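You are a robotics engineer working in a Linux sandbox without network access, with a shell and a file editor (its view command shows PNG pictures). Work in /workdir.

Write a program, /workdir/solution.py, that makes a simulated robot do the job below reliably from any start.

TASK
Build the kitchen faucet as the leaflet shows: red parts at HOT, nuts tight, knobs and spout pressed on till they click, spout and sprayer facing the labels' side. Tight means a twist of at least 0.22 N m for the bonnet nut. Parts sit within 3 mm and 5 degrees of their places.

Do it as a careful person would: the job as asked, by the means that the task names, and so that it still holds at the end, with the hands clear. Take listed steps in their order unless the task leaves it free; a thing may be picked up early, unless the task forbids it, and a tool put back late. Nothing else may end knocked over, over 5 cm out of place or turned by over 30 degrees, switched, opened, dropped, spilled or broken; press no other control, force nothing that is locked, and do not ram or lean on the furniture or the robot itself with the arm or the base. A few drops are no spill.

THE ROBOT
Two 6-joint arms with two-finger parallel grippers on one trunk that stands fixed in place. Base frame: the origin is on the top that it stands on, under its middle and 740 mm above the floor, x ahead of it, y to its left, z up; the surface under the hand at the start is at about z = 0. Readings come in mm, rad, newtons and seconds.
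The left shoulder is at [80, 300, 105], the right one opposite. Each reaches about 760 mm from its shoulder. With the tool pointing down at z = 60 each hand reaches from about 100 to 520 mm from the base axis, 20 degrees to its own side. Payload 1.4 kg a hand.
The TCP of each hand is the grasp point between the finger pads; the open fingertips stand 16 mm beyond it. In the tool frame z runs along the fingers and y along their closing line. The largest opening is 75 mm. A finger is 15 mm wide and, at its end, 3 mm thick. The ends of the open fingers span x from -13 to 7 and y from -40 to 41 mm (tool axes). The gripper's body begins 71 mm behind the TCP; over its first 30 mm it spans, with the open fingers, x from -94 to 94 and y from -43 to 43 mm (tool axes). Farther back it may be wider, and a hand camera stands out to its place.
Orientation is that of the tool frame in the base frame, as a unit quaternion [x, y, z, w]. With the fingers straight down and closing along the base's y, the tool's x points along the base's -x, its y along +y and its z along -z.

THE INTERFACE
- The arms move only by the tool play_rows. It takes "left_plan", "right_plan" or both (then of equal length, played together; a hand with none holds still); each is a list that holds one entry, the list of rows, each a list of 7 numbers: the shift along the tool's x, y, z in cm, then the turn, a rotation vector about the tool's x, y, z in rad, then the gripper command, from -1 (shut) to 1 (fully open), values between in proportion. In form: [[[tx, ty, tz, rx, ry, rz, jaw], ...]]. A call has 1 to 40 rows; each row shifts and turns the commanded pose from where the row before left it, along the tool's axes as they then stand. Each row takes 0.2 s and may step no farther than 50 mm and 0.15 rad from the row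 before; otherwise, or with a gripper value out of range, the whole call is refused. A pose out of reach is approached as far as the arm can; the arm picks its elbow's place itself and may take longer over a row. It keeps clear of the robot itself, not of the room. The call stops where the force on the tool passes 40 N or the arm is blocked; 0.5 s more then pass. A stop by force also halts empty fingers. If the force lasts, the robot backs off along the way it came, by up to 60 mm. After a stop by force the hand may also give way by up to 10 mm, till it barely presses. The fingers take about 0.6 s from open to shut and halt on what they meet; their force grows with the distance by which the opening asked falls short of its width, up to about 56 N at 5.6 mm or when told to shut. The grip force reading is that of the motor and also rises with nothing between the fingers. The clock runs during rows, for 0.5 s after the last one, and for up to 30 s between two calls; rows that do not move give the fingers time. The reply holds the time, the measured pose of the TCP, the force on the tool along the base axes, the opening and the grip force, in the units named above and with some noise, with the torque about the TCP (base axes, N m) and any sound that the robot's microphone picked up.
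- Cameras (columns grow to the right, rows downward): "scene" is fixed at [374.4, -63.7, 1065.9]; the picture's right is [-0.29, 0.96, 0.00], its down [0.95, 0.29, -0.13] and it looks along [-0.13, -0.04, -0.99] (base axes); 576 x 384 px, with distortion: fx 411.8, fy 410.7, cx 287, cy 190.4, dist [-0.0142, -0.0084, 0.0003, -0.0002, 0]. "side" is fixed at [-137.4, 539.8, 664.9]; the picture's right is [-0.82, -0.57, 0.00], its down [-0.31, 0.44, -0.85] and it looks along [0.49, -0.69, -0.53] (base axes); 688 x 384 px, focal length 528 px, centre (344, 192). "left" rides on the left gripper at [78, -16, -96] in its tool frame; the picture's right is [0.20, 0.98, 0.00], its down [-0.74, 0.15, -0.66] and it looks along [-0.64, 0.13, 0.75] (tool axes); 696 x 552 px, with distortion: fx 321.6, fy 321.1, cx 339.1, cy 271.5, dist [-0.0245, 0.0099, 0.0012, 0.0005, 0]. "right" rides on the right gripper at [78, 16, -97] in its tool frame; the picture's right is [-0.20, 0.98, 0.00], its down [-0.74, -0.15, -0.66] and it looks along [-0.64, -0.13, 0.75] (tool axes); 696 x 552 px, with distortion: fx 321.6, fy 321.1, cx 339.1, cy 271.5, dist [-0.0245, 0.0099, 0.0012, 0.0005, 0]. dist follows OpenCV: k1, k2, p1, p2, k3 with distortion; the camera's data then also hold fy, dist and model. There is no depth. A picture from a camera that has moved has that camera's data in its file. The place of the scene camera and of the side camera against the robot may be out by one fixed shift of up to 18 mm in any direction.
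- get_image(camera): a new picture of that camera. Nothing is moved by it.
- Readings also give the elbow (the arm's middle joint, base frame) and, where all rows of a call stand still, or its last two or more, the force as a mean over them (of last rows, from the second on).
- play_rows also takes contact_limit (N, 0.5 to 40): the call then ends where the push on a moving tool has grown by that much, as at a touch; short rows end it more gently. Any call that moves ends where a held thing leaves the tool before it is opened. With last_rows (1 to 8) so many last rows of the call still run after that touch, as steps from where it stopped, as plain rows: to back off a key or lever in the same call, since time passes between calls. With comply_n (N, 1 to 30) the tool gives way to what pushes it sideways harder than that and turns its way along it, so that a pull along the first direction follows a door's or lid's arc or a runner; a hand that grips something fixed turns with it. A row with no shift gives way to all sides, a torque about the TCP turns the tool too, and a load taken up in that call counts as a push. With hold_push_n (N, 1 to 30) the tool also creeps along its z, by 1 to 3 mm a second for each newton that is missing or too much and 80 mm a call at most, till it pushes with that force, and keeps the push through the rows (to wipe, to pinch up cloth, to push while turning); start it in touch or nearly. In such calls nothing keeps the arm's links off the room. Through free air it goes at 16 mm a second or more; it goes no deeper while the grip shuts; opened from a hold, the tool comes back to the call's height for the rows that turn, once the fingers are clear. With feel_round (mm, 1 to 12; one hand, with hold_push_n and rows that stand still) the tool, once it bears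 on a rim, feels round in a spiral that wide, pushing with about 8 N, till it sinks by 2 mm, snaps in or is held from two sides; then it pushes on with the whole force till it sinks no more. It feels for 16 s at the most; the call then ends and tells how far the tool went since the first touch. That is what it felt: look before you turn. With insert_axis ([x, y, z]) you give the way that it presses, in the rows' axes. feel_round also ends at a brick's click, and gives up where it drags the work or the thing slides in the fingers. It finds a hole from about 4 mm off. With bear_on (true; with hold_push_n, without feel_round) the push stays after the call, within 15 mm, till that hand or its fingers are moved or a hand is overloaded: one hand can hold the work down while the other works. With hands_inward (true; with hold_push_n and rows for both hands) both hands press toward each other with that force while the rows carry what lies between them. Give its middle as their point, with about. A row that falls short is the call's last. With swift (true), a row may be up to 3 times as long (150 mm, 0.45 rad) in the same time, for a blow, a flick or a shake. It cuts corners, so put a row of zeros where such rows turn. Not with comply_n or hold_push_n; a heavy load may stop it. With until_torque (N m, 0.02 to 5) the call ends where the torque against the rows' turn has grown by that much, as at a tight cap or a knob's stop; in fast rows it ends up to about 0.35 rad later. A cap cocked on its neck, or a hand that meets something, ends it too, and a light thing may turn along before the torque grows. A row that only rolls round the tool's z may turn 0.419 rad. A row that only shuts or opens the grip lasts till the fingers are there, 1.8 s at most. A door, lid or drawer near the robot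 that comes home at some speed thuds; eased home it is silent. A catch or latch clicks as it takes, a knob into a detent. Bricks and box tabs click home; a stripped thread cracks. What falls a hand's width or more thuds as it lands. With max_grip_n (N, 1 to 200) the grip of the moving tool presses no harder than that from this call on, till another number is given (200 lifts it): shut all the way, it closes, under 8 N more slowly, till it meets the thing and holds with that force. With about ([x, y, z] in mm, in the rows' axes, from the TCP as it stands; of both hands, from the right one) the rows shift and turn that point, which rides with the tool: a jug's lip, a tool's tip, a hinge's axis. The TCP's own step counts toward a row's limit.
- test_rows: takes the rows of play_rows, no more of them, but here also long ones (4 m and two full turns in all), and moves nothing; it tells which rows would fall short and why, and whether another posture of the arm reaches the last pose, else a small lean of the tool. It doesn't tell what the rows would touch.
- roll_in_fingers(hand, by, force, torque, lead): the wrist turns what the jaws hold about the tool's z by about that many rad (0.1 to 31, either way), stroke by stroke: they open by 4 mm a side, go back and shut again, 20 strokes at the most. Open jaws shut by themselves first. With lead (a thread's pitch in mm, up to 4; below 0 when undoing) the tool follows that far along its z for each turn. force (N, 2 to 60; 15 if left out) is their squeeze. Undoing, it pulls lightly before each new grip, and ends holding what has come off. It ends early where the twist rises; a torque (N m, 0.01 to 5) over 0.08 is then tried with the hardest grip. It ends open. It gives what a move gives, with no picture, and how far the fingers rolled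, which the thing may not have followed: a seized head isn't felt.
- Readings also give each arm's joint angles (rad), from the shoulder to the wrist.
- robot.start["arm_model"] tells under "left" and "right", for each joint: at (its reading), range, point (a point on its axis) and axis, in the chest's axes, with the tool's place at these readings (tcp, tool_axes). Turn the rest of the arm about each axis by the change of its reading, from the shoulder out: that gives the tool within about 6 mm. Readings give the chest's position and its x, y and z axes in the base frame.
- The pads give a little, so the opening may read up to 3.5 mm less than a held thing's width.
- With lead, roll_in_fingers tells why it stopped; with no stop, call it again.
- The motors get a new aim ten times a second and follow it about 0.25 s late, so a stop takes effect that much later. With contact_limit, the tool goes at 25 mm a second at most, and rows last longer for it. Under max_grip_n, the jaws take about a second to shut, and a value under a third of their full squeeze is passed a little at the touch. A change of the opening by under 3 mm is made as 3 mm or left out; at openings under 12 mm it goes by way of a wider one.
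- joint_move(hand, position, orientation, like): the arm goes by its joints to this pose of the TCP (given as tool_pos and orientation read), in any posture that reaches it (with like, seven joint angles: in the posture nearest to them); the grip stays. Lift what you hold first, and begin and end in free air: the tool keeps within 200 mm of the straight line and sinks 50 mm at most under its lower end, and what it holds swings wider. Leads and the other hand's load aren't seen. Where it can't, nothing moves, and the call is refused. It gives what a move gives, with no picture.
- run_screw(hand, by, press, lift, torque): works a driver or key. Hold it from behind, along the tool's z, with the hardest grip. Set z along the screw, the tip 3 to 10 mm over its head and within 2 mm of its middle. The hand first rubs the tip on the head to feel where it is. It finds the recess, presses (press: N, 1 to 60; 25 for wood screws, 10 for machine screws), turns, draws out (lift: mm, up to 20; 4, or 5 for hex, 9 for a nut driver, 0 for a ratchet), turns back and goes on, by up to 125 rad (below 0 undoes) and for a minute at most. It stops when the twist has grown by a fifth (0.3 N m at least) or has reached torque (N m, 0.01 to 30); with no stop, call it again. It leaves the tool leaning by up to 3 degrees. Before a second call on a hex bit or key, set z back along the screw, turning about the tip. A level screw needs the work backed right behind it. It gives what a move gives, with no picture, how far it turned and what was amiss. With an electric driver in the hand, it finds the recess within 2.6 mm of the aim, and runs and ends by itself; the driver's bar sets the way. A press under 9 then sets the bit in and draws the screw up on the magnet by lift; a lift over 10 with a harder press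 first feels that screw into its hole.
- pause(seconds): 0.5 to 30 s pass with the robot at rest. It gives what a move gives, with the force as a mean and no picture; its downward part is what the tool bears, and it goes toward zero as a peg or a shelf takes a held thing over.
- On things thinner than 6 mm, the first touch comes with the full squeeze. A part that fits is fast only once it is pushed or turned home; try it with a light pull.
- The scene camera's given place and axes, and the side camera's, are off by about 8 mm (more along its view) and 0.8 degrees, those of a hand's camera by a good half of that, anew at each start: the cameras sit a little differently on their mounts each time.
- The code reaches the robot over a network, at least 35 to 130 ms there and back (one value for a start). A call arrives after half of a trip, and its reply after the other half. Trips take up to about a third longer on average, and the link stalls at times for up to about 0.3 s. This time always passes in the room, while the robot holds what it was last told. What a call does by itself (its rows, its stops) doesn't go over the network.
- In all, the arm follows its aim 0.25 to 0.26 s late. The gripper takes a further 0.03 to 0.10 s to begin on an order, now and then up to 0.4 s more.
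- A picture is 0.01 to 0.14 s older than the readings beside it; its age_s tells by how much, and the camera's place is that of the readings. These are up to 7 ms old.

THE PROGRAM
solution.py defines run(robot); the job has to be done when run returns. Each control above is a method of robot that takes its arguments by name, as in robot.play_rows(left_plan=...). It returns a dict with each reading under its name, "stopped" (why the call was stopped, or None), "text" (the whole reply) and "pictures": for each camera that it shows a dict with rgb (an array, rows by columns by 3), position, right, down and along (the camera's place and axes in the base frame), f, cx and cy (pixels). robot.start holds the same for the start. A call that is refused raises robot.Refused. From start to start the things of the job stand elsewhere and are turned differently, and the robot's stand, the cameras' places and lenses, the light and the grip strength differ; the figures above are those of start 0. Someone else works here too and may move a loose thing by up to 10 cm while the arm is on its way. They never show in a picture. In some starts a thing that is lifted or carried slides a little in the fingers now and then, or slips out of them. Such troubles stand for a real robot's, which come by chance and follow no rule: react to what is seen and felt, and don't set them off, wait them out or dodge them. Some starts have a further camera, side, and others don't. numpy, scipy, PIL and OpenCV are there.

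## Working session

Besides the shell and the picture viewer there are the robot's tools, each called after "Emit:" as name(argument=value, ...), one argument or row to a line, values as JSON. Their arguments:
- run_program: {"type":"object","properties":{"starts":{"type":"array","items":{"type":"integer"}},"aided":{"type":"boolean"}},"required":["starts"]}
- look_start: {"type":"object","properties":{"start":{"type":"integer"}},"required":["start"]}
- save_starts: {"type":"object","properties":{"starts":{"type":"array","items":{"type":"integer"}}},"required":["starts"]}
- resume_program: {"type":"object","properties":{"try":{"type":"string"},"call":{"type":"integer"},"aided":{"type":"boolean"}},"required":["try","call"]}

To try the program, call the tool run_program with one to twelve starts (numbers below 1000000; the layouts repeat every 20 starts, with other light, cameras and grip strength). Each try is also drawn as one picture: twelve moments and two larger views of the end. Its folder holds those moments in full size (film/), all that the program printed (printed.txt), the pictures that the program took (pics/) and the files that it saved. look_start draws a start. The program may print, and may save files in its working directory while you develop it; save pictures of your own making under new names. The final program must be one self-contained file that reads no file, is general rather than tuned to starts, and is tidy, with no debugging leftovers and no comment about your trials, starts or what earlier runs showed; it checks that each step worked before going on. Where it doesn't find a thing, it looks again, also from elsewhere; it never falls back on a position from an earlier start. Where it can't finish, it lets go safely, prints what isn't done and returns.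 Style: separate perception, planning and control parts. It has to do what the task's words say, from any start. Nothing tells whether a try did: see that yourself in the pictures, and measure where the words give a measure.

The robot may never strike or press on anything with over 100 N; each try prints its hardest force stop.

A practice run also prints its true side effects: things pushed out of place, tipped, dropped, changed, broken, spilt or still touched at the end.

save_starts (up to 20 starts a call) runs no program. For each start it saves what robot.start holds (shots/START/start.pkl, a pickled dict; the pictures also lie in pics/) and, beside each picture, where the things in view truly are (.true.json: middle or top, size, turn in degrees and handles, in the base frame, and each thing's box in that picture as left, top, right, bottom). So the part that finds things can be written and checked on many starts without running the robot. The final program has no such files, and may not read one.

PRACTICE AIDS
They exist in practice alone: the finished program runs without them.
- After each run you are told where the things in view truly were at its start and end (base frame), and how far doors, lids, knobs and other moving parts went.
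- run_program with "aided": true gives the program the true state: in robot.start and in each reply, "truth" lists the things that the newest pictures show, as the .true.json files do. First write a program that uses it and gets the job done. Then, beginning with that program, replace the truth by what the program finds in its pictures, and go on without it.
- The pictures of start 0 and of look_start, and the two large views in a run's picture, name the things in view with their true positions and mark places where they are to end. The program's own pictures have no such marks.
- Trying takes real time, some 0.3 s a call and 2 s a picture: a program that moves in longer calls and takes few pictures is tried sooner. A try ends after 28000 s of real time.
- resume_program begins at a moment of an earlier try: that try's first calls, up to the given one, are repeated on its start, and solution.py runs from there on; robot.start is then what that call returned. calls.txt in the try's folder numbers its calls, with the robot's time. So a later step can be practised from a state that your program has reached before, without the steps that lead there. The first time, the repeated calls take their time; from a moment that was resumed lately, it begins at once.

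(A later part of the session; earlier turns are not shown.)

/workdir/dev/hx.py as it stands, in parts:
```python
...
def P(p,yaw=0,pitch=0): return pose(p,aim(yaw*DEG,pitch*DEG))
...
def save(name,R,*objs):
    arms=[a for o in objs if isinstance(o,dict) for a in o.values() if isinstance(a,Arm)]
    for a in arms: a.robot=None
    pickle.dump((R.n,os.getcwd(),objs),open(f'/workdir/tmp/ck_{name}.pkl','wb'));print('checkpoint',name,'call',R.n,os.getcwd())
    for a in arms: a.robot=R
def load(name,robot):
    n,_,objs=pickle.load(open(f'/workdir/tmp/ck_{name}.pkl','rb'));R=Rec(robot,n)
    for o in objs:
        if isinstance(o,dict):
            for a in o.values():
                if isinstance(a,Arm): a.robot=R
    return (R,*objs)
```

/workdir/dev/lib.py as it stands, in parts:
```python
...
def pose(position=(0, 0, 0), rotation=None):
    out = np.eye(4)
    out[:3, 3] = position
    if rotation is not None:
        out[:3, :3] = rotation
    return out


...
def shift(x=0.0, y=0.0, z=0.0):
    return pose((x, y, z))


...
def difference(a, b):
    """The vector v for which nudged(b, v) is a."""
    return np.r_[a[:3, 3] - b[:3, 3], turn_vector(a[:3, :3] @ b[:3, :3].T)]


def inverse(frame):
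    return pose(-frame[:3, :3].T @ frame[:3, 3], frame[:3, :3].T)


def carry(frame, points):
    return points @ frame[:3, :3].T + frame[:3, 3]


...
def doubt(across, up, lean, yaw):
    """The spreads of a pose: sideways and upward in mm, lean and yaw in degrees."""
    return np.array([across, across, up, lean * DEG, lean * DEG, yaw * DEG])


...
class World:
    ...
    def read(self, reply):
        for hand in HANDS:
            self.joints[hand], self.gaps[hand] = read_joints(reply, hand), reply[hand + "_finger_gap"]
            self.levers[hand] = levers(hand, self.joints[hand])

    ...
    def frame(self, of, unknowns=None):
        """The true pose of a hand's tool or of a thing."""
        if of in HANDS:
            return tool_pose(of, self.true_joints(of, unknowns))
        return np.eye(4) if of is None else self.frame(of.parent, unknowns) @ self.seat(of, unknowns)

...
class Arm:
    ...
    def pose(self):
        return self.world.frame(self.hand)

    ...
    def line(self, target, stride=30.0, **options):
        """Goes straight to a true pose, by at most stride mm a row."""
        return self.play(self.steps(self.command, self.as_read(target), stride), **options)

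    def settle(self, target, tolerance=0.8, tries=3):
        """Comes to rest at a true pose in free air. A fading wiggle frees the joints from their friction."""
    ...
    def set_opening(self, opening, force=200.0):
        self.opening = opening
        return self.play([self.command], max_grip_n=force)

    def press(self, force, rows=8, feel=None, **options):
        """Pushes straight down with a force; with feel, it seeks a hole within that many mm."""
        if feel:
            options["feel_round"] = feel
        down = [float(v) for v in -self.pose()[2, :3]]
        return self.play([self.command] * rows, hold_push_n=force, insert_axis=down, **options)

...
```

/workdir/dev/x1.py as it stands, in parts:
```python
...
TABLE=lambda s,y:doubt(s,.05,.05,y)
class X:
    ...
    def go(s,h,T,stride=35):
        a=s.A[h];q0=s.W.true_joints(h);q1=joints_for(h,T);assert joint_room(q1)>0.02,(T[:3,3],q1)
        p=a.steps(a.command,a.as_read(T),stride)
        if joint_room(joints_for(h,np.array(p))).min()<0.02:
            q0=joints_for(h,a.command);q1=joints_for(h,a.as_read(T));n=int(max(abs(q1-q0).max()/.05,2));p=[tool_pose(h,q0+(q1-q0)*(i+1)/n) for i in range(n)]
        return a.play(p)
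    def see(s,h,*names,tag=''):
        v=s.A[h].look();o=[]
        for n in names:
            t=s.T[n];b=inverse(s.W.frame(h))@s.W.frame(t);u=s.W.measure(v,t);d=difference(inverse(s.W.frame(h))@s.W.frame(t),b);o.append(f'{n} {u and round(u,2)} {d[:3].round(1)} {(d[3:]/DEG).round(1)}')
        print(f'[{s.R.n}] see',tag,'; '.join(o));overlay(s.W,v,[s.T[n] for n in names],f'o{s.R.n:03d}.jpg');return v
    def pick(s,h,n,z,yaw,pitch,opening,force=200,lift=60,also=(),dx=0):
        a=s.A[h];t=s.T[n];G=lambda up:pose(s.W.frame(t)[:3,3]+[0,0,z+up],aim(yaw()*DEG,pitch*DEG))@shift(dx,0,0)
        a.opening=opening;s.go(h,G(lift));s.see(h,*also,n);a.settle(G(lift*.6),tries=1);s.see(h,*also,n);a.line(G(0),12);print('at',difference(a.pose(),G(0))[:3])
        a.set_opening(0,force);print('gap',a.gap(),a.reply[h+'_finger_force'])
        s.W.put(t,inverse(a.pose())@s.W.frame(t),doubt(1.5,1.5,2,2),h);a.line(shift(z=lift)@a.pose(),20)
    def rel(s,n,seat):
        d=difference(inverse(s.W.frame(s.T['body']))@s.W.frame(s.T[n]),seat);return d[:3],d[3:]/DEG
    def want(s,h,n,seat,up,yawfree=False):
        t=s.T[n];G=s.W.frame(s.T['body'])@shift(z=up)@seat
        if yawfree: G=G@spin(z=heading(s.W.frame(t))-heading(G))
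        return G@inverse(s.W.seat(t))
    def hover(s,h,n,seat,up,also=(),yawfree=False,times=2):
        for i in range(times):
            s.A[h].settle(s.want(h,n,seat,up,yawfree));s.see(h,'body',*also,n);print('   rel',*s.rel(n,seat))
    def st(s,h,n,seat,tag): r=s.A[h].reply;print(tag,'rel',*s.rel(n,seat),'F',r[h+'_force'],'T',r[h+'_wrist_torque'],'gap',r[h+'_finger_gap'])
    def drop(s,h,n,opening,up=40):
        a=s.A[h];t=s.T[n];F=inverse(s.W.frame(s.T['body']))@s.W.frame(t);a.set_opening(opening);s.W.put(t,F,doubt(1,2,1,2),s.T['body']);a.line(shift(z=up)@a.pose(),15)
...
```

```bash
cd /workdir && cat src/34_world.py src/60_arm.py dev/hx.py dev/x1.py solution.py
```

```text
# ======================================================================================
# Perception: where the hands, the cameras and the things truly are
# ======================================================================================

def doubt(across, up, lean, yaw):
    """The spreads of a pose: sideways and upward in mm, lean and yaw in degrees."""
    return np.array([across, across, up, lean * DEG, lean * DEG, yaw * DEG])


def read_joints(reply, hand):
    """The joint readings, with the left arm's mirrored back, and refined by the finer reading of the tool's place."""
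    joints = np.array(reply[hand + "_joint angles"], float)[[0, 1, 3, 4, 5, 6]]
    if hand == "left":
        joints = joints * [-1, 1, 1, 1, -1, -1] + [0, 0, 0, 0, np.pi, 0]
    places = tool_pose(hand, joints + np.vstack([np.zeros(6), 1e-4 * np.eye(6)]))[:, :3, 3]
    slopes = (places[1:] - places[0]) / 1e-4
    return joints + slopes @ np.linalg.solve(slopes.T @ slopes + 1e4 * np.eye(3), reply[hand + "_tool_pos"] - places[0])


class Thing:
    """A rigid thing. Its anchor is its pose on its parent: the base (None), a hand, or another thing."""

    def __init__(self, name, shape):
        self.name, self.shape, self.parent, self.anchor = name, shape, None, None
        self.spots = {colour: shape.skin(4.0, colour) for colour in {s.colour for s in shape.solids} - {None, "chrome"}}


class World:
    """The best knowledge of every pose, with the errors of the arms' readings and of the cameras' places."""
    OFFSETS, SAG = np.full(6, 1.5 * DEG), np.array([0, 1, 1, 1, 1, 0]) * 0.5 * DEG
    PLAY = np.array([0.14, 0.06, 0.06, 0.09, 0.1, 0.1]) * DEG
    TINT_BINS = np.arange(0.04, 0.3, 0.01), np.arange(0.14, 0.38, 0.01)

    def __init__(self, start):
        self.belief, self.things = Belief(), []
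        self.joints, self.levers, self.gaps, self.looked_from, self.stated, self.table_tints = {}, {}, {}, {}, {}, {}
        self.read(start)
        for hand in HANDS:
            self.belief.restart((hand, "joints"), np.r_[self.OFFSETS, self.SAG + 1e-6], np.r_[np.zeros(6), self.SAG])
            self.belief.restart((hand, "play"), self.PLAY)
            self.belief.restart((hand, "camera"), doubt(5, 5, 0.35, 0.35))
            self.stated[hand] = inverse(tool_pose(hand, self.joints[hand])) @ stated_pose(start["pictures"][hand])
            self.looked_from[hand] = self.joints[hand]
        for name in set(start["pictures"]) - set(HANDS):
            self.belief.restart((name, "camera"), doubt(10, 14, 0.6, 0.6))
            self.stated[name] = stated_pose(start["pictures"][name])

    def read(self, reply):
        for hand in HANDS:
            self.joints[hand], self.gaps[hand] = read_joints(reply, hand), reply[hand + "_finger_gap"]
            self.levers[hand] = levers(hand, self.joints[hand])

    def group(self, key, unknowns=None):
        return (self.belief.mean if unknowns is None else unknowns)[self.belief.slots[key]]

    def play_kept(self, hand, joints):
        """The share of each joint's play, as last seen, that still holds at these readings."""
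        moved = joints - self.looked_from[hand]
        return np.exp(-(moved / 0.005) ** 2 - np.linalg.norm(moved) / 0.4)

    def joint_errors(self, hand, joints, loads, unknowns=None):
        offsets, sag = np.split(self.group((hand, "joints"), unknowns), 2)
        return offsets + sag * loads + self.play_kept(hand, joints) * self.group((hand, "play"), unknowns)

    def true_joints(self, hand, unknowns=None):
        return self.joints[hand] + self.joint_errors(hand, self.joints[hand], self.levers[hand], unknowns)

    def readings_for(self, hand, true_joints):
        loads = levers(hand, true_joints)
        return true_joints - self.joint_errors(hand, true_joints - self.joint_errors(hand, true_joints, loads), loads)

    def frame(self, of, unknowns=None):
        """The true pose of a hand's tool or of a thing."""
        if of in HANDS:
            return tool_pose(of, self.true_joints(of, unknowns))
        return np.eye(4) if of is None else self.frame(of.parent, unknowns) @ self.seat(of, unknowns)

    def seat(self, thing, unknowns=None):
        """The thing's pose on its parent."""
        return nudged(thing.anchor, self.group(thing, unknowns))

    def mount(self, name, unknowns=None):
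        return nudged(CAMERA_MOUNT[name] if name in HANDS else self.stated[name], self.group((name, "camera"), unknowns))

    def camera(self, name, unknowns=None):
        return self.frame(name if name in HANDS else None, unknowns) @ self.mount(name, unknowns)

    def keys(self, of):
        if of in HANDS:
            return [(of, "joints"), (of, "play")]
        return [of] + self.keys(of.parent) if isinstance(of, Thing) else []

    def put(self, thing, frame, spread, parent=None):
        """Starts afresh with a thing at a pose on a parent."""
        thing.parent, thing.anchor = parent, frame
        self.belief.restart(thing, spread)
        if thing not in self.things:
            self.things.append(thing)

    def forget(self, thing):
        self.things.remove(thing)

    def held_by(self, hand):
        return next((thing for thing in self.things if thing.parent == hand), None)

    def view(self, name, picture):
        """Makes a view of a new picture, with the robot's own gripper masked and its colours sorted."""
        if name in HANDS:
            self.joints[name] = joints_for(name, stated_pose(picture) @ inverse(self.stated[name]))
            kept = self.play_kept(name, self.joints[name])
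            self.belief.loosen((name, "play"), self.PLAY * np.sqrt(1.02 - kept ** 2), kept)
            self.belief.loosen((name, "joints"), np.r_[self.OFFSETS, self.SAG] * 0.01)
            self.looked_from[name] = self.joints[name]
        view = View(name, picture, self.camera(name))
        if name in HANDS:
            for piece in gripper_pieces(name, self.gaps[name]):
                view.cover(carry(inverse(self.mount(name)), piece), 3)
        tint = tints(view.rgb)
        view.colours = colour_maps(tint - self.table_tint(view, tint).astype(np.float32))
        return view

    def table_tint(self, view, tint):
        """The commonest wood-like tint on the table, over all of this camera's pictures."""
        places = lattice([np.arange(40.0, 560, 8), np.arange(-600.0, 400, 8), [0.0]])
        local = carry(inverse(view.camera), places)
        pixels = view.pixels(local[local[:, 2] > 50])
        found = sample(tint, pixels[view.shows(pixels)])
        counts = np.histogram2d(found[:, 0], found[:, 1], self.TINT_BINS)[0]
        self.table_tints[view.name] = self.table_tints.get(view.name, 0) + ndimage.gaussian_filter(counts, 1.5)
        peak = np.unravel_index(self.table_tints[view.name].argmax(), counts.shape)
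        hue = np.array([bins[k] + 0.005 for bins, k in zip(self.TINT_BINS, peak)])
        wood = found[np.linalg.norm(found[:, :2] - hue, axis=1) < 0.05]
        return np.r_[hue, np.median(wood[:, 2]) if len(wood) > 40 else np.median(tint[..., 2]) + 0.2]

    def visible(self, view, thing, points, unknowns):
        """Which of the thing's points nothing else hides."""
        camera = self.camera(view.name, unknowns)
        places = carry(self.frame(thing, unknowns), points)
        local = carry(inverse(camera), places)
        keep = (local[:, 2] > 20) & view.shows(view.pixels(local))
        for other in self.things:
            if other is not thing and keep.any():
                inward = inverse(self.frame(other, unknowns))
                keep[keep] = ~other.shape.hides(carry(inward, places[keep]), carry(inward, camera[:3, 3]), 0.8)
        return keep

    def outline(self, view, thing, unknowns):
        def to_camera(x):
            return inverse(self.camera(view.name, x)) @ self.frame(thing, x)

        eye = inverse(to_camera(unknowns))[:3, 3]
        spacing = max(1.2, 3 * np.linalg.norm(eye - thing.shape.middle) / view.focal[0])
        points, directions = thing.shape.edges(eye, spacing)
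        keep = self.visible(view, thing, points, unknowns)
        keys = {(view.name, "camera")} | set(self.keys(view.name)) ^ set(self.keys(thing))
        if keep.sum() < 12:
            return None
        return Outline(view, points[keep], directions[keep], to_camera, unknowns, self.belief.columns(keys))

    def spots(self, view, thing, unknowns):
        """Points of each colour that show on the thing."""
        eye, found = carry(inverse(self.frame(thing, unknowns)), self.camera(view.name, unknowns)[:3, 3]), {}
        for colour, points in thing.spots.items():
            points = points[np.linspace(0, len(points) - 1, min(len(points), 150)).astype(int)]
            points = points[~thing.shape.hides(points, eye)]
            points = points[self.visible(view, thing, points, unknowns)]
            if len(points) > 3:
                found[colour] = points[::-(-len(points) // 40)]
        return found

    def best_fit(self, outline, spots, tries):
        """Searches the outline's range of doubt and fits it at the likeliest places; gives the best unknowns."""
        fits = [self.belief.fit([outline], (4, 2.5), guess)[0] for guess in self.belief.guesses(outline, spots, tries)]
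        return max(fits, key=lambda x: outline.support(x) + 0.5 * outline.likeness(x, spots))

    def measure(self, view, thing, least=0.45, tries=3):
        """Fits a thing to a view and learns from it if enough of its edges are there; gives that share, or None."""
        outline = self.outline(view, thing, self.belief.mean)
        if outline is None:
            return None
        unknowns = self.best_fit(outline, self.spots(view, thing, self.belief.mean), tries)
        outline = self.outline(view, thing, unknowns) or outline
        unknowns, covariance = self.belief.fit([outline], (3, 2), unknowns)
        support = outline.support(unknowns)
        if support >= least:
            self.belief.mean, self.belief.covariance = unknowns, covariance
            view.camera = self.camera(view.name)
        return support

    def measure_mount(self, hand, pictures):
        """Finds the camera's place on the tool from the open fingers; a mean of pictures blurs their background."""
        blend = dict(pictures[0], rgb=np.mean([picture["rgb"] for picture in pictures], 0))
        outline = Outline(View(hand, blend, np.eye(4)), *finger_edges(hand, FULL_GAP),
                          lambda x: inverse(self.mount(hand, x)), self.belief.mean,
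                          self.belief.columns([(hand, "camera")]))
        self.belief.mean, self.belief.covariance = self.belief.fit([outline], (2, 2), self.best_fit(outline, {}, 6))
        return outline.support(self.belief.mean)


# ======================================================================================
# Control: one arm
# ======================================================================================

class Arm:
    """Turns true poses into rows, and feeds the readings and pictures to the world."""
    WIGGLE = np.outer([16, -13, 10, -7, 4, -2, 0], [1, 1, -1, 1, 1, 1]) * 1e-3

    def __init__(self, robot, world, hand):
        self.robot, self.world, self.hand = robot, world, hand
        self.command, self.opening, self.reply = self.reading(), FULL_GAP, robot.start

    def reading(self):
        return tool_pose(self.hand, self.world.joints[self.hand])

    def pose(self):
        return self.world.frame(self.hand)

    def gap(self):
        return self.world.gaps[self.hand]

    def as_read(self, true_pose):
        """The pose that the arm reads when it truly has the given one."""
        return tool_pose(self.hand, self.world.readings_for(self.hand, joints_for(self.hand, true_pose)))

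    def note(self, reply):
        self.reply = reply
        self.world.read(reply)

    def play(self, poses, **options):
        """Runs through poses as the arm reads them; tells whether it got to the end."""
        for first in range(0, len(poses), 40):
            rows = []
            for target in poses[first:first + 40]:
                step = inverse(self.command) @ target
                jaw = np.clip(2 * self.opening / FULL_GAP - 1, -1, 1)
                rows.append([float(v) for v in (*step[:3, 3] / 10, *turn_vector(step[:3, :3]), jaw)])
                self.command = target
            self.note(self.robot.play_rows(**{self.hand + "_plan": [rows]}, **options))
            cut_short = bool(self.reply["stopped"]) or "out of reach" in self.reply["text"]
            if cut_short or "hold_push_n" in options:
                self.command = self.reading()
            if cut_short:
                return False
        return True

    def steps(self, start, end, stride):
        change = difference(end, start)
        count = int(np.ceil(max(np.linalg.norm(change[:3]) / stride, np.linalg.norm(change[3:]) / 0.12, 1e-6)))
        return [nudged(start, change * (k + 1) / count) for k in range(count)]

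    def line(self, target, stride=30.0, **options):
        """Goes straight to a true pose, by at most stride mm a row."""
        return self.play(self.steps(self.command, self.as_read(target), stride), **options)

    def settle(self, target, tolerance=0.8, tries=3):
        """Comes to rest at a true pose in free air. A fading wiggle frees the joints from their friction."""
        for _ in range(tries):
            goal = self.as_read(target)
            joints = joints_for(self.hand, goal)
            wiggle = list(tool_pose(self.hand, joints + self.WIGGLE))
            if not self.play(self.steps(self.command, wiggle[0], 30.0) + wiggle[1:]):
                return False
            miss = difference(self.reading(), goal)
            if np.linalg.norm(miss * [1, 1, 0.5, 50, 50, 50]) < tolerance:
                break
            self.command = nudged(self.command, 0.75 * miss)
        return True

    def set_opening(self, opening, force=200.0):
        self.opening = opening
        return self.play([self.command], max_grip_n=force)

    def press(self, force, rows=8, feel=None, **options):
        """Pushes straight down with a force; with feel, it seeks a hole within that many mm."""
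        if feel:
            options["feel_round"] = feel
        down = [float(v) for v in -self.pose()[2, :3]]
        return self.play([self.command] * rows, hold_push_n=force, insert_axis=down, **options)

    def picture(self):
        return self.robot.get_image(camera=self.hand)["pictures"][self.hand]

    def look(self):
        return self.world.view(self.hand, self.picture())
"""dev harness: call counter, checkpoints, overlays"""
import pickle,os,time,glob
from lib import *
import lib
np.set_printoptions(precision=2,suppress=True,linewidth=200)
def P(p,yaw=0,pitch=0): return pose(p,aim(yaw*DEG,pitch*DEG))
def Z(x,y,yaw,z=0): return pose((x,y,z),turn((0,0,yaw*DEG)))
def extra(r): return [l for l in r['text'].split('\n') if l.strip() and not l.startswith(('clock','left_','right_','chest')) and 'joints allow' not in l]
class Rec:
    def __init__(s,robot,n=0): s.r=robot;s.start=robot.start;s.n=n;s.Refused=robot.Refused;s.last=robot.start;s.truth=robot.start.get('truth');s.log=[]
    def __getattr__(s,name):
        if name.startswith('__') or name=='r': raise AttributeError(name)
        def f(**k):
            r=getattr(s.r,name)(**k);s.n+=1
            if r.get('truth'): s.truth=r['truth']
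            if name!='get_image':
                s.last=r;e=extra(r)
                if e: print(f'  [{s.n}] >>',' | '.join(e)[:420])
            s.log.append((s.n,name,k,r));return r
        return f
def overlay(W,v,things,path,zoom=None):
    im=cv2.convertScaleAbs(v.rgb[...,::-1],alpha=1.3);s=2;im=cv2.resize(im,None,fx=s,fy=s,interpolation=cv2.INTER_CUBIC)
    for t in things:
        o=W.outline(v,t,W.belief.mean)
        if o:
            for u in o.place(W.belief.mean)[0]: cv2.circle(im,tuple(np.round((u+.5)*s-.5).astype(int)),1,(0,255,0),-1)
    cv2.imwrite(path,im[::-1,::-1] if v.name in HANDS else im,[cv2.IMWRITE_JPEG_QUALITY,88])
def save(name,R,*objs):
    arms=[a for o in objs if isinstance(o,dict) for a in o.values() if isinstance(a,Arm)]
    for a in arms: a.robot=None
    pickle.dump((R.n,os.getcwd(),objs),open(f'/workdir/tmp/ck_{name}.pkl','wb'));print('checkpoint',name,'call',R.n,os.getcwd())
    for a in arms: a.robot=R
def load(name,robot):
    n,_,objs=pickle.load(open(f'/workdir/tmp/ck_{name}.pkl','rb'));R=Rec(robot,n)
    for o in objs:
        if isinstance(o,dict):
            for a in o.values():
                if isinstance(a,Arm): a.robot=R
    return (R,*objs)
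from hx import *
TABLE=lambda s,y:doubt(s,.05,.05,y)
class X:
    def __init__(s,R,W,A,T): s.R,s.W,s.A,s.T=R,W,A,T
    def go(s,h,T,stride=35):
        a=s.A[h];q0=s.W.true_joints(h);q1=joints_for(h,T);assert joint_room(q1)>0.02,(T[:3,3],q1)
        p=a.steps(a.command,a.as_read(T),stride)
        if joint_room(joints_for(h,np.array(p))).min()<0.02:
            q0=joints_for(h,a.command);q1=joints_for(h,a.as_read(T));n=int(max(abs(q1-q0).max()/.05,2));p=[tool_pose(h,q0+(q1-q0)*(i+1)/n) for i in range(n)]
        return a.play(p)
    def see(s,h,*names,tag=''):
        v=s.A[h].look();o=[]
        for n in names:
            t=s.T[n];b=inverse(s.W.frame(h))@s.W.frame(t);u=s.W.measure(v,t);d=difference(inverse(s.W.frame(h))@s.W.frame(t),b);o.append(f'{n} {u and round(u,2)} {d[:3].round(1)} {(d[3:]/DEG).round(1)}')
        print(f'[{s.R.n}] see',tag,'; '.join(o));overlay(s.W,v,[s.T[n] for n in names],f'o{s.R.n:03d}.jpg');return v
    def pick(s,h,n,z,yaw,pitch,opening,force=200,lift=60,also=(),dx=0):
        a=s.A[h];t=s.T[n];G=lambda up:pose(s.W.frame(t)[:3,3]+[0,0,z+up],aim(yaw()*DEG,pitch*DEG))@shift(dx,0,0)
        a.opening=opening;s.go(h,G(lift));s.see(h,*also,n);a.settle(G(lift*.6),tries=1);s.see(h,*also,n);a.line(G(0),12);print('at',difference(a.pose(),G(0))[:3])
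        a.set_opening(0,force);print('gap',a.gap(),a.reply[h+'_finger_force'])
        s.W.put(t,inverse(a.pose())@s.W.frame(t),doubt(1.5,1.5,2,2),h);a.line(shift(z=lift)@a.pose(),20)
    def rel(s,n,seat):
        d=difference(inverse(s.W.frame(s.T['body']))@s.W.frame(s.T[n]),seat);return d[:3],d[3:]/DEG
    def want(s,h,n,seat,up,yawfree=False):
        t=s.T[n];G=s.W.frame(s.T['body'])@shift(z=up)@seat
        if yawfree: G=G@spin(z=heading(s.W.frame(t))-heading(G))
        return G@inverse(s.W.seat(t))
    def hover(s,h,n,seat,up,also=(),yawfree=False,times=2):
        for i in range(times):
            s.A[h].settle(s.want(h,n,seat,up,yawfree));s.see(h,'body',*also,n);print('   rel',*s.rel(n,seat))
    def st(s,h,n,seat,tag): r=s.A[h].reply;print(tag,'rel',*s.rel(n,seat),'F',r[h+'_force'],'T',r[h+'_wrist_torque'],'gap',r[h+'_finger_gap'])
    def drop(s,h,n,opening,up=40):
        a=s.A[h];t=s.T[n];F=inverse(s.W.frame(s.T['body']))@s.W.frame(t);a.set_opening(opening);s.W.put(t,F,doubt(1,2,1,2),s.T['body']);a.line(shift(z=up)@a.pose(),15)
def begin(robot):
    R=Rec(robot);W=World(robot.start);A={h:Arm(R,W,h) for h in HANDS}
    sp=Z(333.5,-477.9,-108,7)
    D=dict(body=(BODY,Z(375,-195,0)),plate=(PLATE,Z(219,-155,40)),rc=(cartridge('red'),Z(63,-55,103)),bc=(cartridge('blue'),Z(349,22,-7)),ring=(RING,Z(233,-355,0)),sprayer=(SPRAYER,Z(451,-457,167.7)),
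      n1=(NUT,Z(249,62,0)),n2=(NUT,Z(363,127,0)),rk=(knob('red'),Z(441,-144,0)),bk=(knob('blue'),Z(452,14,0)),spout=(SPOUT,sp),holder=(HOLDER,Z(281,-461,-108)))
    T={}
    for n,(sh,F) in D.items(): T[n]=Thing(n,sh);W.put(T[n],F,TABLE(4,3) if n!='spout' else doubt(3,.5,1,3))
    x=X(R,W,A,T)
    for h,ps in (('right',[P([380,-270,150],0,8),P([330,-220,150],0,5),P([330,-120,150],-40,5)]),('left',[P([380,270,150],0,8),P([320,60,150],-30,10),P([300,30,150],-70,10)])):
        pics=[]
        for p in ps: x.go(h,p);pics.append(A[h].picture())
        print(h,'mount',W.measure_mount(h,pics))
        for p in ps[::-1][:2]: x.go(h,p);x.see(h,'body')
        if h=='left': x.go(h,P([300,330,170],0,15))
    return x
import sys; sys.path.insert(0,'/workdir/dev')
from x1 import *
def run(robot):
    x=begin(robot);r='right';a=x.A[r];W=x.W;T=x.T
    x.go(r,P([240,-160,150],60,0));x.see(r,'body','plate')
    x.pick(r,'plate',23,lambda:heading(W.frame(T['plate']))/DEG+90,0,75,lift=70)
    x.go(r,P([219,-155,135],130,0));x.see(r,'plate');x.go(r,P([240,-170,135],90,0));x.see(r,'body','plate')
    seat=shift(z=STONE_TOP)
    x.go(r,x.want(r,'plate',seat,55));x.hover(r,'plate',seat,46)
    save('plate',x.R,W,x.A,T)
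    a.line(x.want(r,'plate',seat,18),10);x.st(r,'plate',seat,'18');x.see(r,'body','plate');x.st(r,'plate',seat,'18')
    a.line(x.want(r,'plate',seat,-3),4,contact_limit=8);x.st(r,'plate',seat,'touch');x.see(r,'body','plate');x.st(r,'plate',seat,'touch')
    a.press(8,feel=4);x.st(r,'plate',seat,'felt');x.see(r,'body','plate');x.st(r,'plate',seat,'felt')
    x.drop(r,'plate',70,60);x.see(r,'body','plate');x.st(r,'plate',seat,'end')
    save('plate_done',x.R,W,x.A,T)
```

View /workdir/start0/pics/000_scene.png

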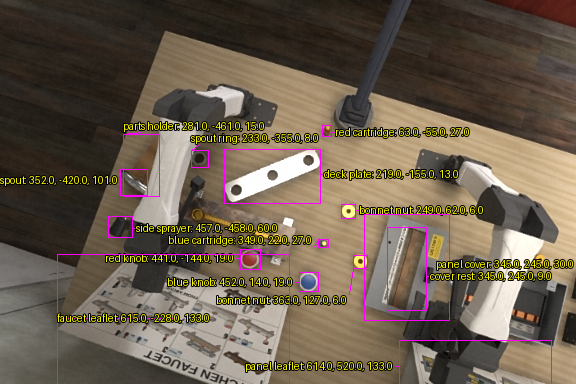

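```bash
cd /workdir && ls runs tmp start0/pics && cat runs/010_start0/printed.txt | cut -c1-260 | head -50; cat dev/tags.py mont.py
```

```text
runs:
002_start3
003_start3
004_start0
005_start0
008_start0
009_start0
009_start7
010_start0

start0/pics:
000_left.json
000_left.png
000_right.json
000_right.png
000_scene.json
000_scene.png
000_side.json
000_side.png

tmp:
a.png
ck_plate.pkl
ck_plate_done.pkl
colstat.py
colstat2.py
fit.py
grip.pkl
grip.py
grip2.py
items.pkl
k.py
m.py
r.py
sc0.png
sc1.png
sc2.png
sc3.png
state.pkl
t1.py
z.py
right mount 0.9253326143537249
[8] see  body 0.75 [ 3.5 -7.   4.5] [1.4 0.9 1.7]
[10] see  body 0.78 [-2.6 -0.9 -0.2] [-0.1  0.1  0.2]
left mount 0.9276135989597866
[18] see  body 0.72 [-8.6 -2.  -2.1] [ 0.6 -1.2 -1.4]
[20] see  body 0.71 [-1.1  4.4  2.1] [-0.3  0.1 -0.3]
[23] see  body 0.74 [-0.7  1.   0.1] [-0.1  0.  -0.1]; plate 0.83 [ 1.1  1.3 -0. ] [-0.   0.  -0.8]
[25] see  plate 0.75 [-0.6 -0.8  0. ] [ 0.1 -0.1 -0.2]
[27] see  plate 0.81 [ 0.2 -0.1  0.3] [-0.  -0.1  0.1]
at [0.58 1.8  2.23]
gap 53.3 56.1
  [31] >> stopped in row 1 (right hand): the held thing left the tool; the commanded pose is now the measured one
[32] see  plate 0.38 [0. 0. 0.] [0. 0. 0.]
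[34] see  body 0.8 [ 1.6 -0.3 -0. ] [0.  0.1 0.3]; plate 0.26 [0. 0. 0.] [0. 0. 0.]
[39] see  body 0.8 [-0.2  0.2 -0.1] [-0.  0. -0.]; plate 0.4 [0. 0. 0.] [0. 0. 0.]
   rel [ 1.38  1.24 45.04] [ 0.18 -0.16  0.11]
[42] see  body 0.74 [-0.1  0.3  0. ] [-0.  0. -0.]; plate 0.39 [0. 0. 0.] [0. 0. 0.]
   rel [ 1.01  0.5  45.48] [ 0.2  -0.18 -0.02]
checkpoint plate call 42 /workdir/runs/010_start0
18 rel [ 0.44  0.02 21.81] [ 0.13 -0.36 -0.02] F [0.7, -0.1, 1.8] T [0.0, 0.05, 0.05] gap 0.0
[44] see  body 0.8 [ 0.2  0.1 -0.1] [-0.   0.   0.1]; plate 0.65 [ 0.9  5.3 -5.7] [ 3.5  0.6 -0. ]
18 rel [-4.49 -0.6  27.36] [-0.41 -3.88  0.03] F [0.7, -0.1, 1.8] T [0.0, 0.05, 0.05] gap 0.0
  [45] >> stopped in row 5 (right hand): the force on the tool changed by as much as was asked; the commanded pose now lies on the row's line, as far along as the tool got
touch rel [-8.25 -3.47 24.75] [-1.04 -1.95 -0.15] F [-1.3, -0.7, -0.7] T [-0.04, 0.0, -0.01] gap 0.0
[46] see  body 0.68 [0.  0.4 0.2] [-0.1 -0.   0. ]; plate 0.07 [0. 0. 0.] [0. 0. 0.]
touch rel [-7.76 -3.25 24.97] [-0.92 -2.07 -0.1 ] F [-1.3, -0.7, -0.7] T [-0.04, 0.0, -0.01] gap 0.0
  [47] >> the right tool went since the first touch: [-0.2, -0.7, -0.4]
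felt rel [-8.48 -2.04 23.65] [-5.41 -4.23 -1.34] F [1.3, -4.6, 9.4] T [0.11, 0.02, 0.0] gap 0.0
[48] see  body 0.65 [-0.5  1.5  0.5] [-0.2  0.  -0.1]; plate 0.14 [0. 0. 0.] [0. 0. 0.]
felt rel [-7.02 -1.96 24.22] [-5.23 -4.54 -1.41] F [1.3, -4.6, 9.4] T [0.11, 0.02, 0.0] gap 0.0
[51] see  body 0.63 [-0.4  1.5  0.6] [-0.3  0.  -0. ]; plate 0.47 [-0.3 -3.4  0. ] [-0.9  0.8 -3. ]
end rel [-3.77 -1.72 24.07] [-5.67 -3.67  1.66] F [-2.8, -12.6, -21.3] T [0.99, -0.64, 0.6] gap 0.6
checkpoint plate_done call 51 /workdir/runs/010_start0
import sys,pickle,re,cv2,numpy as np
# tags.py run regex cols scale x0 y0 x1 y1 gain
run,rx,cols,sc=sys.argv[1],sys.argv[2],int(sys.argv[3]),float(sys.argv[4])
box=[int(a) for a in sys.argv[5:9]] or [0,0,696,552]; gain=float(sys.argv[9]) if len(sys.argv)>9 else 1.2
ims=[]
for x in pickle.load(open(run+'/log.pkl','rb')):
    if x['kind']=='pic' and re.search(rx,x['tag']):
        i=x['reply']['pictures'][x['cam']]['rgb'][box[1]:box[3],box[0]:box[2],::-1]
        if x['cam'] in('left','right'): i=i[::-1,::-1]
        i=cv2.resize(cv2.convertScaleAbs(i,alpha=gain),None,fx=sc,fy=sc,interpolation=cv2.INTER_CUBIC if sc>1 else cv2.INTER_AREA)
        cv2.putText(i,x['tag'],(4,14),0,0.5,(0,255,255),1);ims.append(i)
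H=max(i.shape[0] for i in ims);W=max(i.shape[1] for i in ims)
ims=[cv2.copyMakeBorder(i,0,H-i.shape[0],0,W-i.shape[1],0) for i in ims]
while len(ims)%cols: ims.append(np.zeros_like(ims[0]))
cv2.imwrite('/workdir/tmp/a.png',np.vstack([np.hstack(ims[k:k+cols]) for k in range(0,len(ims),cols)]))
import sys,cv2,numpy as np
# usage: mont.py out cols scale [rot] files...
out=sys.argv[1]; cols=int(sys.argv[2]); sc=float(sys.argv[3]); fs=sys.argv[4:]
rot=False
if fs[0]=='rot': rot=True; fs=fs[1:]
ims=[]
for f in fs:
    i=cv2.imread(f)
    if rot: i=i[::-1,::-1].copy()
    i=cv2.resize(i,None,fx=sc,fy=sc,interpolation=cv2.INTER_CUBIC if sc>1 else cv2.INTER_AREA)
    cv2.putText(i,f.split('/')[-1],(4,14),0,0.5,(0,255,255),1); ims.append(i)
H=max(i.shape[0] for i in ims);W=max(i.shape[1] for i in ims)
ims=[cv2.copyMakeBorder(i,0,H-i.shape[0],0,W-i.shape[1],0) for i in ims]
while len(ims)%cols: ims.append(np.zeros_like(ims[0]))
cv2.imwrite(out,np.vstack([np.hstack(ims[k:k+cols]) for k in range(0,len(ims),cols)]))
```

```bash
cd /workdir && python3 - <<'E'
s=open('dev/x1.py').read()
old=s[s.index("    def pick("):s.index("    def rel(")]
new='''    def pick(s,h,n,z,yaw,pitch,opening,force=200,lift=60,also=(),dx=0,off=(0,0,0)):
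        a=s.A[h];t=s.T[n];G=lambda up:pose(carry(s.W.frame(t),np.array(off,float))+[0,0,z+up],aim(yaw()*DEG,pitch*DEG))@shift(dx,0,0)
        for k in range(3):
            a.opening=opening;s.go(h,G(lift));s.see(h,*also,n);a.settle(G(lift*.6),tries=1);s.see(h,*also,n);a.line(G(0),12);print('at',difference(a.pose(),G(0))[:3])
            a.set_opening(0,force);g=a.gap();print('gap',a.gap(),a.reply[h+'_finger_force']);F=s.W.frame(t)
            s.W.put(t,inverse(a.pose())@F,doubt(1.5,1.5,2,2),h);ok=a.line(shift(z=lift)@a.pose(),15)
            if ok and a.gap()>g-3: return
            print('LOST',a.gap());s.W.put(t,F,TABLE(5,5))
        raise SystemExit
'''
open('dev/x1.py','w').write(s.replace(old,new))
E
sed -i "s/x.pick(r,'plate',23,\(.*\),0,75,lift=70)/x.pick(r,'plate',21,\1,0,75,force=40,lift=70)/" solution.py && grep pick solution.py
```

```text
    x.pick(r,'plate',21,lambda:heading(W.frame(T['plate']))/DEG+90,0,75,force=40,lift=70)
```

Emit:
run_program(
  starts=[0],
)

```text
start 0: the program ran to its end; ended at 72 s after 50 calls; force stops 0; side effects: none; picture: runs/011_start0/film.png
truly, at the start (base frame, mm): deck plate middle [219.0, -155.0, 13.0], turned 130.0 degrees; red cartridge middle [63.0, -55.0, 27.0], turned 13.0 degrees; blue cartridge middle [349.0, 22.0, 27.0], turned -97.0 degrees; spout ring middle [233.0, -355.0, 8.0], turned -36.0 degrees; side sprayer middle [457.0, -458.0, 60.0], turned 77.0 degrees; bonnet nut middle [249.0, 62.0, 6.0], turned -86.0 degrees; red knob middle [441.0, -144.0, 19.0], turned -178.0 degrees; bonnet nut middle [363.0, 127.0, 6.0], turned -76.0 degrees; blue knob middle [452.0, 14.0, 19.0], turned 61.0 degrees; spout middle [352.0, -420.0, 101.0], turned 162.0 degrees; panel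 cover middle [345.0, 245.0, 30.0], turned -180.0 degrees; cover rest middle [345.0, 245.0, 9.0], turned -90.0 degrees; faucet leaflet middle [615.0, -228.0, 133.0], turned -91.0 degrees; parts holder middle [281.0, -461.0, 15.0], turned -108.0 degrees; panel leaflet middle [614.0, 520.0, 133.0], turned -90.0 degrees
truly, at the end (base frame, mm): deck plate middle [376.0, -196.0, 58.0], turned 90.0 degrees; red cartridge middle [63.0, -55.0, 27.0], turned 13.0 degrees; blue cartridge middle [349.0, 22.0, 27.0], turned -97.0 degrees; spout ring middle [233.0, -355.0, 8.0], turned -36.0 degrees; side sprayer middle [457.0, -458.0, 60.0], turned 77.0 degrees; bonnet nut middle [249.0, 62.0, 6.0], turned -86.0 degrees; red knob middle [441.0, -144.0, 19.0], turned -178.0 degrees; bonnet nut middle [363.0, 127.0, 6.0], turned -76.0 degrees; blue knob middle [452.0, 14.0, 19.0], turned 61.0 degrees; spout middle [352.0, -420.0, 101.0], turned 162.0 degrees; panel cover middle [345.0, 245.0, 30.0], turned -180.0 degrees; cover rest middle [345.0, 245.0, 9.0], turned -90.0 degrees; faucet leaflet middle [615.0, -228.0, 133.0], turned -91.0 degrees; parts holder middle [281.0, -461.0, 15.0], turned -108.0 degrees; panel leaflet middle [614.0, 520.0, 133.0], turned -90.0 degrees
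right mount 0.9249857493809291
[8] see  body 0.75 [ 3.5 -6.9  4.6] [1.4 0.9 1.7]
[10] see  body 0.78 [-1.8 -1.3 -0.2] [-0.1  0.2  0.2]
left mount 0.9526300430297852
[18] see  body 0.71 [-8.5 -1.8 -2. ] [ 0.6 -1.2 -1.7]
[20] see  body 0.72 [-1.4  4.6  2. ] [-0.4  0.1 -0.3]
[23] see  body 0.75 [-0.6  1.1  0.1] [-0.1  0.  -0.1]; plate 0.83 [0.9 2.1 0.1] [ 0.  -0.  -0.6]
[25] see  plate 0.74 [ 0.2  0.1 -0.1] [ 0.  0. -0.]
[27] see  plate 0.8 [ 0.4 -0.3  0.2] [ 0.  -0.1  0.2]
at [0.82 1.11 2.09]
gap 53.5 33.9
[32] see  plate 0.76 [ 0.9 -0.5  0.1] [-0.7 -0.2 -0.2]
[34] see  body 0.83 [ 1.2 -0.4 -0.3] [ 0.1 -0.   0.2]; plate 0.74 [-0.  -0.   0.1] [0. 0. 0.]
[38] see  body 0.62 [-0.7 -0.1 -0.2] [ 0.  -0.  -0.1]; plate 0.73 [ 0.   0.  -0.1] [-0.1 -0.   0. ]
   rel [ 0.01 -0.48 44.62] [0.03 0.19 0.04]
[41] see  body 0.61 [-0.  0.  0.] [-0.  0. -0.]; plate 0.77 [ 0. -0. -0.] [ 0. -0.  0.]
   rel [-0.07 -0.19 45.83] [0.11 0.   0.12]
checkpoint plate call 41 /workdir/runs/011_start0
18 rel [ 0.62  0.03 22.22] [ 0.22 -0.55  0.13] F [1.3, 0.5, 0.7] T [0.01, 0.06, -0.02] gap 53.5
[43] see  body 0.73 [0.  0.1 0.2] [-0.  0. -0.]; plate 0.81 [ 0. -0. -0.] [-0. -0.  0.]
18 rel [ 0.49  0.16 21.57] [ 0.36 -0.53  0.12] F [1.3, 0.5, 0.7] T [0.01, 0.06, -0.02] gap 53.5
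touch rel [ 0.19 -0.53  3.51] [ 0.33 -0.69  0.04] F [-0.1, 1.2, -0.7] T [-0.01, -0.01, -0.02] gap 53.5
[45] see  body 0.59 [ 0.4 -0.1  0.6] [-0.1  0.   0. ]; plate 0.78 [ 0. -0. -0.] [ 0. -0. -0.]
touch rel [0.4  0.32 4.12] [ 0.49 -0.87  0.14] F [-0.1, 1.2, -0.7] T [-0.01, -0.01, -0.02] gap 53.5
  [46] >> the right tool went since the first touch: [-0.1, -0.6, -0.2]
felt rel [ 0.87 -0.18  1.01] [ 0.41 -2.33  0.37] F [0.5, 0.6, 9.1] T [0.09, 0.25, -0.1] gap 53.5
[47] see  body 0.75 [-1.9  0.5  0.5] [-0.1 -0.1 -0.2]; plate 0.68 [-0. -0.  0.] [ 0. -0.  0.]
felt rel [ 1.28 -1.81  1.54] [ 0.38 -2.55  0.27] F [0.5, 0.6, 9.1] T [0.09, 0.25, -0.1] gap 53.5
[50] see  body 0.81 [-0.3 -0.  -0.3] [ 0. -0. -0.]; plate 0.88 [ 0.1 -0.2 -0.1] [-0.   0.7  0.2]
end rel [ 1.47 -1.92  1.66] [-0.35 -2.54  0.07] F [-1.1, -0.7, 0.5] T [-0.04, 0.0, 0.05] gap 69.5
checkpoint plate_done call 50 /workdir/runs/011_start0
```

```bash
cd /workdir && python3 mont.py tmp/a.png 2 0.5 runs/011_start0/o041.jpg runs/011_start0/o045.jpg runs/011_start0/o047.jpg runs/011_start0/o050.jpg
```

```text
(no output)
```

View /workdir/tmp/a.png

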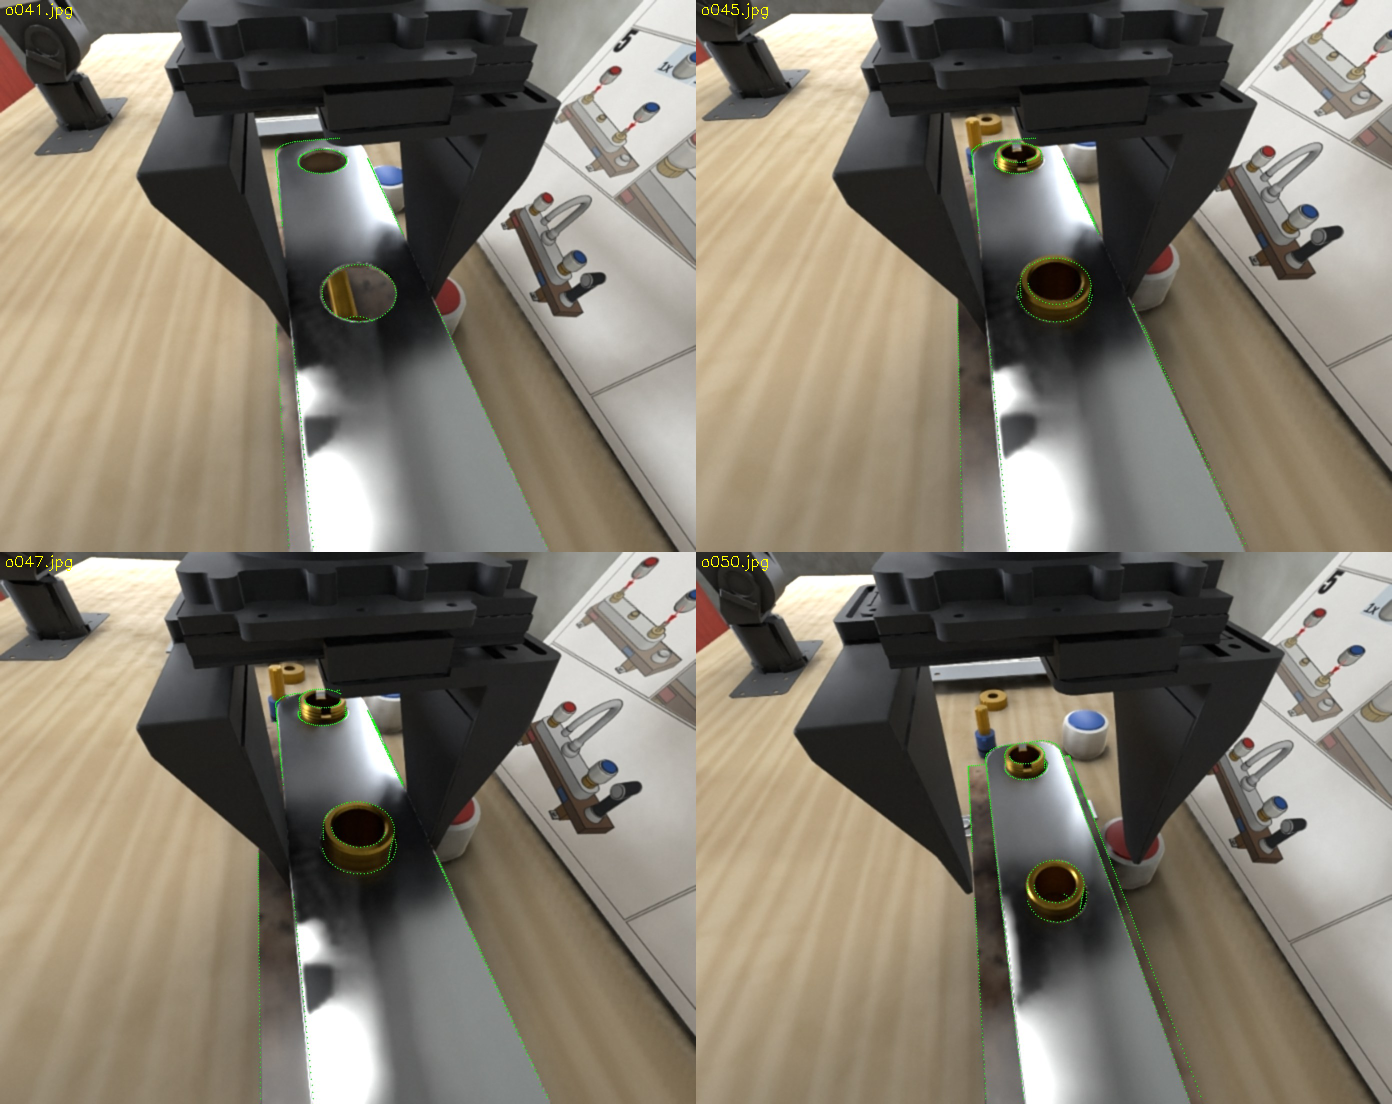

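```bash
cd /workdir && cat > solution.py <<'E'
import sys; sys.path.insert(0,'/workdir/dev')
from x1 import *
def run(robot):
    R,W,A,T=load('plate_done',robot);x=X(R,W,A,T);r='right';a=A[r]
    W.put(T['plate'],shift(z=STONE_TOP),doubt(.7,1.5,.5,.3),T['body'])
    x.go(r,P([340,-150,150],40,15));x.see(r,'body','plate');print(x.rel('plate',shift(z=STONE_TOP)))
    x.go(r,P([320,-40,140],35,20));x.see(r,'bc')
    x.pick(r,'bc',45,lambda:35,20,40,force=30,lift=60)
    x.see(r,'bc');x.go(r,P([330,-100,160],35,20));x.see(r,'bc','body','plate')
    seat=shift(y=-101.6,z=52.5)
    x.go(r,x.want(r,'bc',seat,45));x.hover(r,'bc',seat,36,also=['plate'])
    save('cart',x.R,W,x.A,T)
    a.line(x.want(r,'bc',seat,10),3,contact_limit=5);x.st(r,'bc',seat,'10');x.see(r,'body','plate','bc');x.st(r,'bc',seat,'10')
    a.line(x.want(r,'bc',seat,-5),3,contact_limit=5);x.st(r,'bc',seat,'-5');x.see(r,'body','plate','bc');x.st(r,'bc',seat,'-5')
    a.press(6,feel=3);x.st(r,'bc',seat,'felt');x.see(r,'body','plate','bc');x.st(r,'bc',seat,'felt')
    x.drop(r,'bc',30,35);x.see(r,'body','plate','bc');x.st(r,'bc',seat,'end')
    save('cart_done',x.R,W,x.A,T)
E
```

```text
(no output)
```

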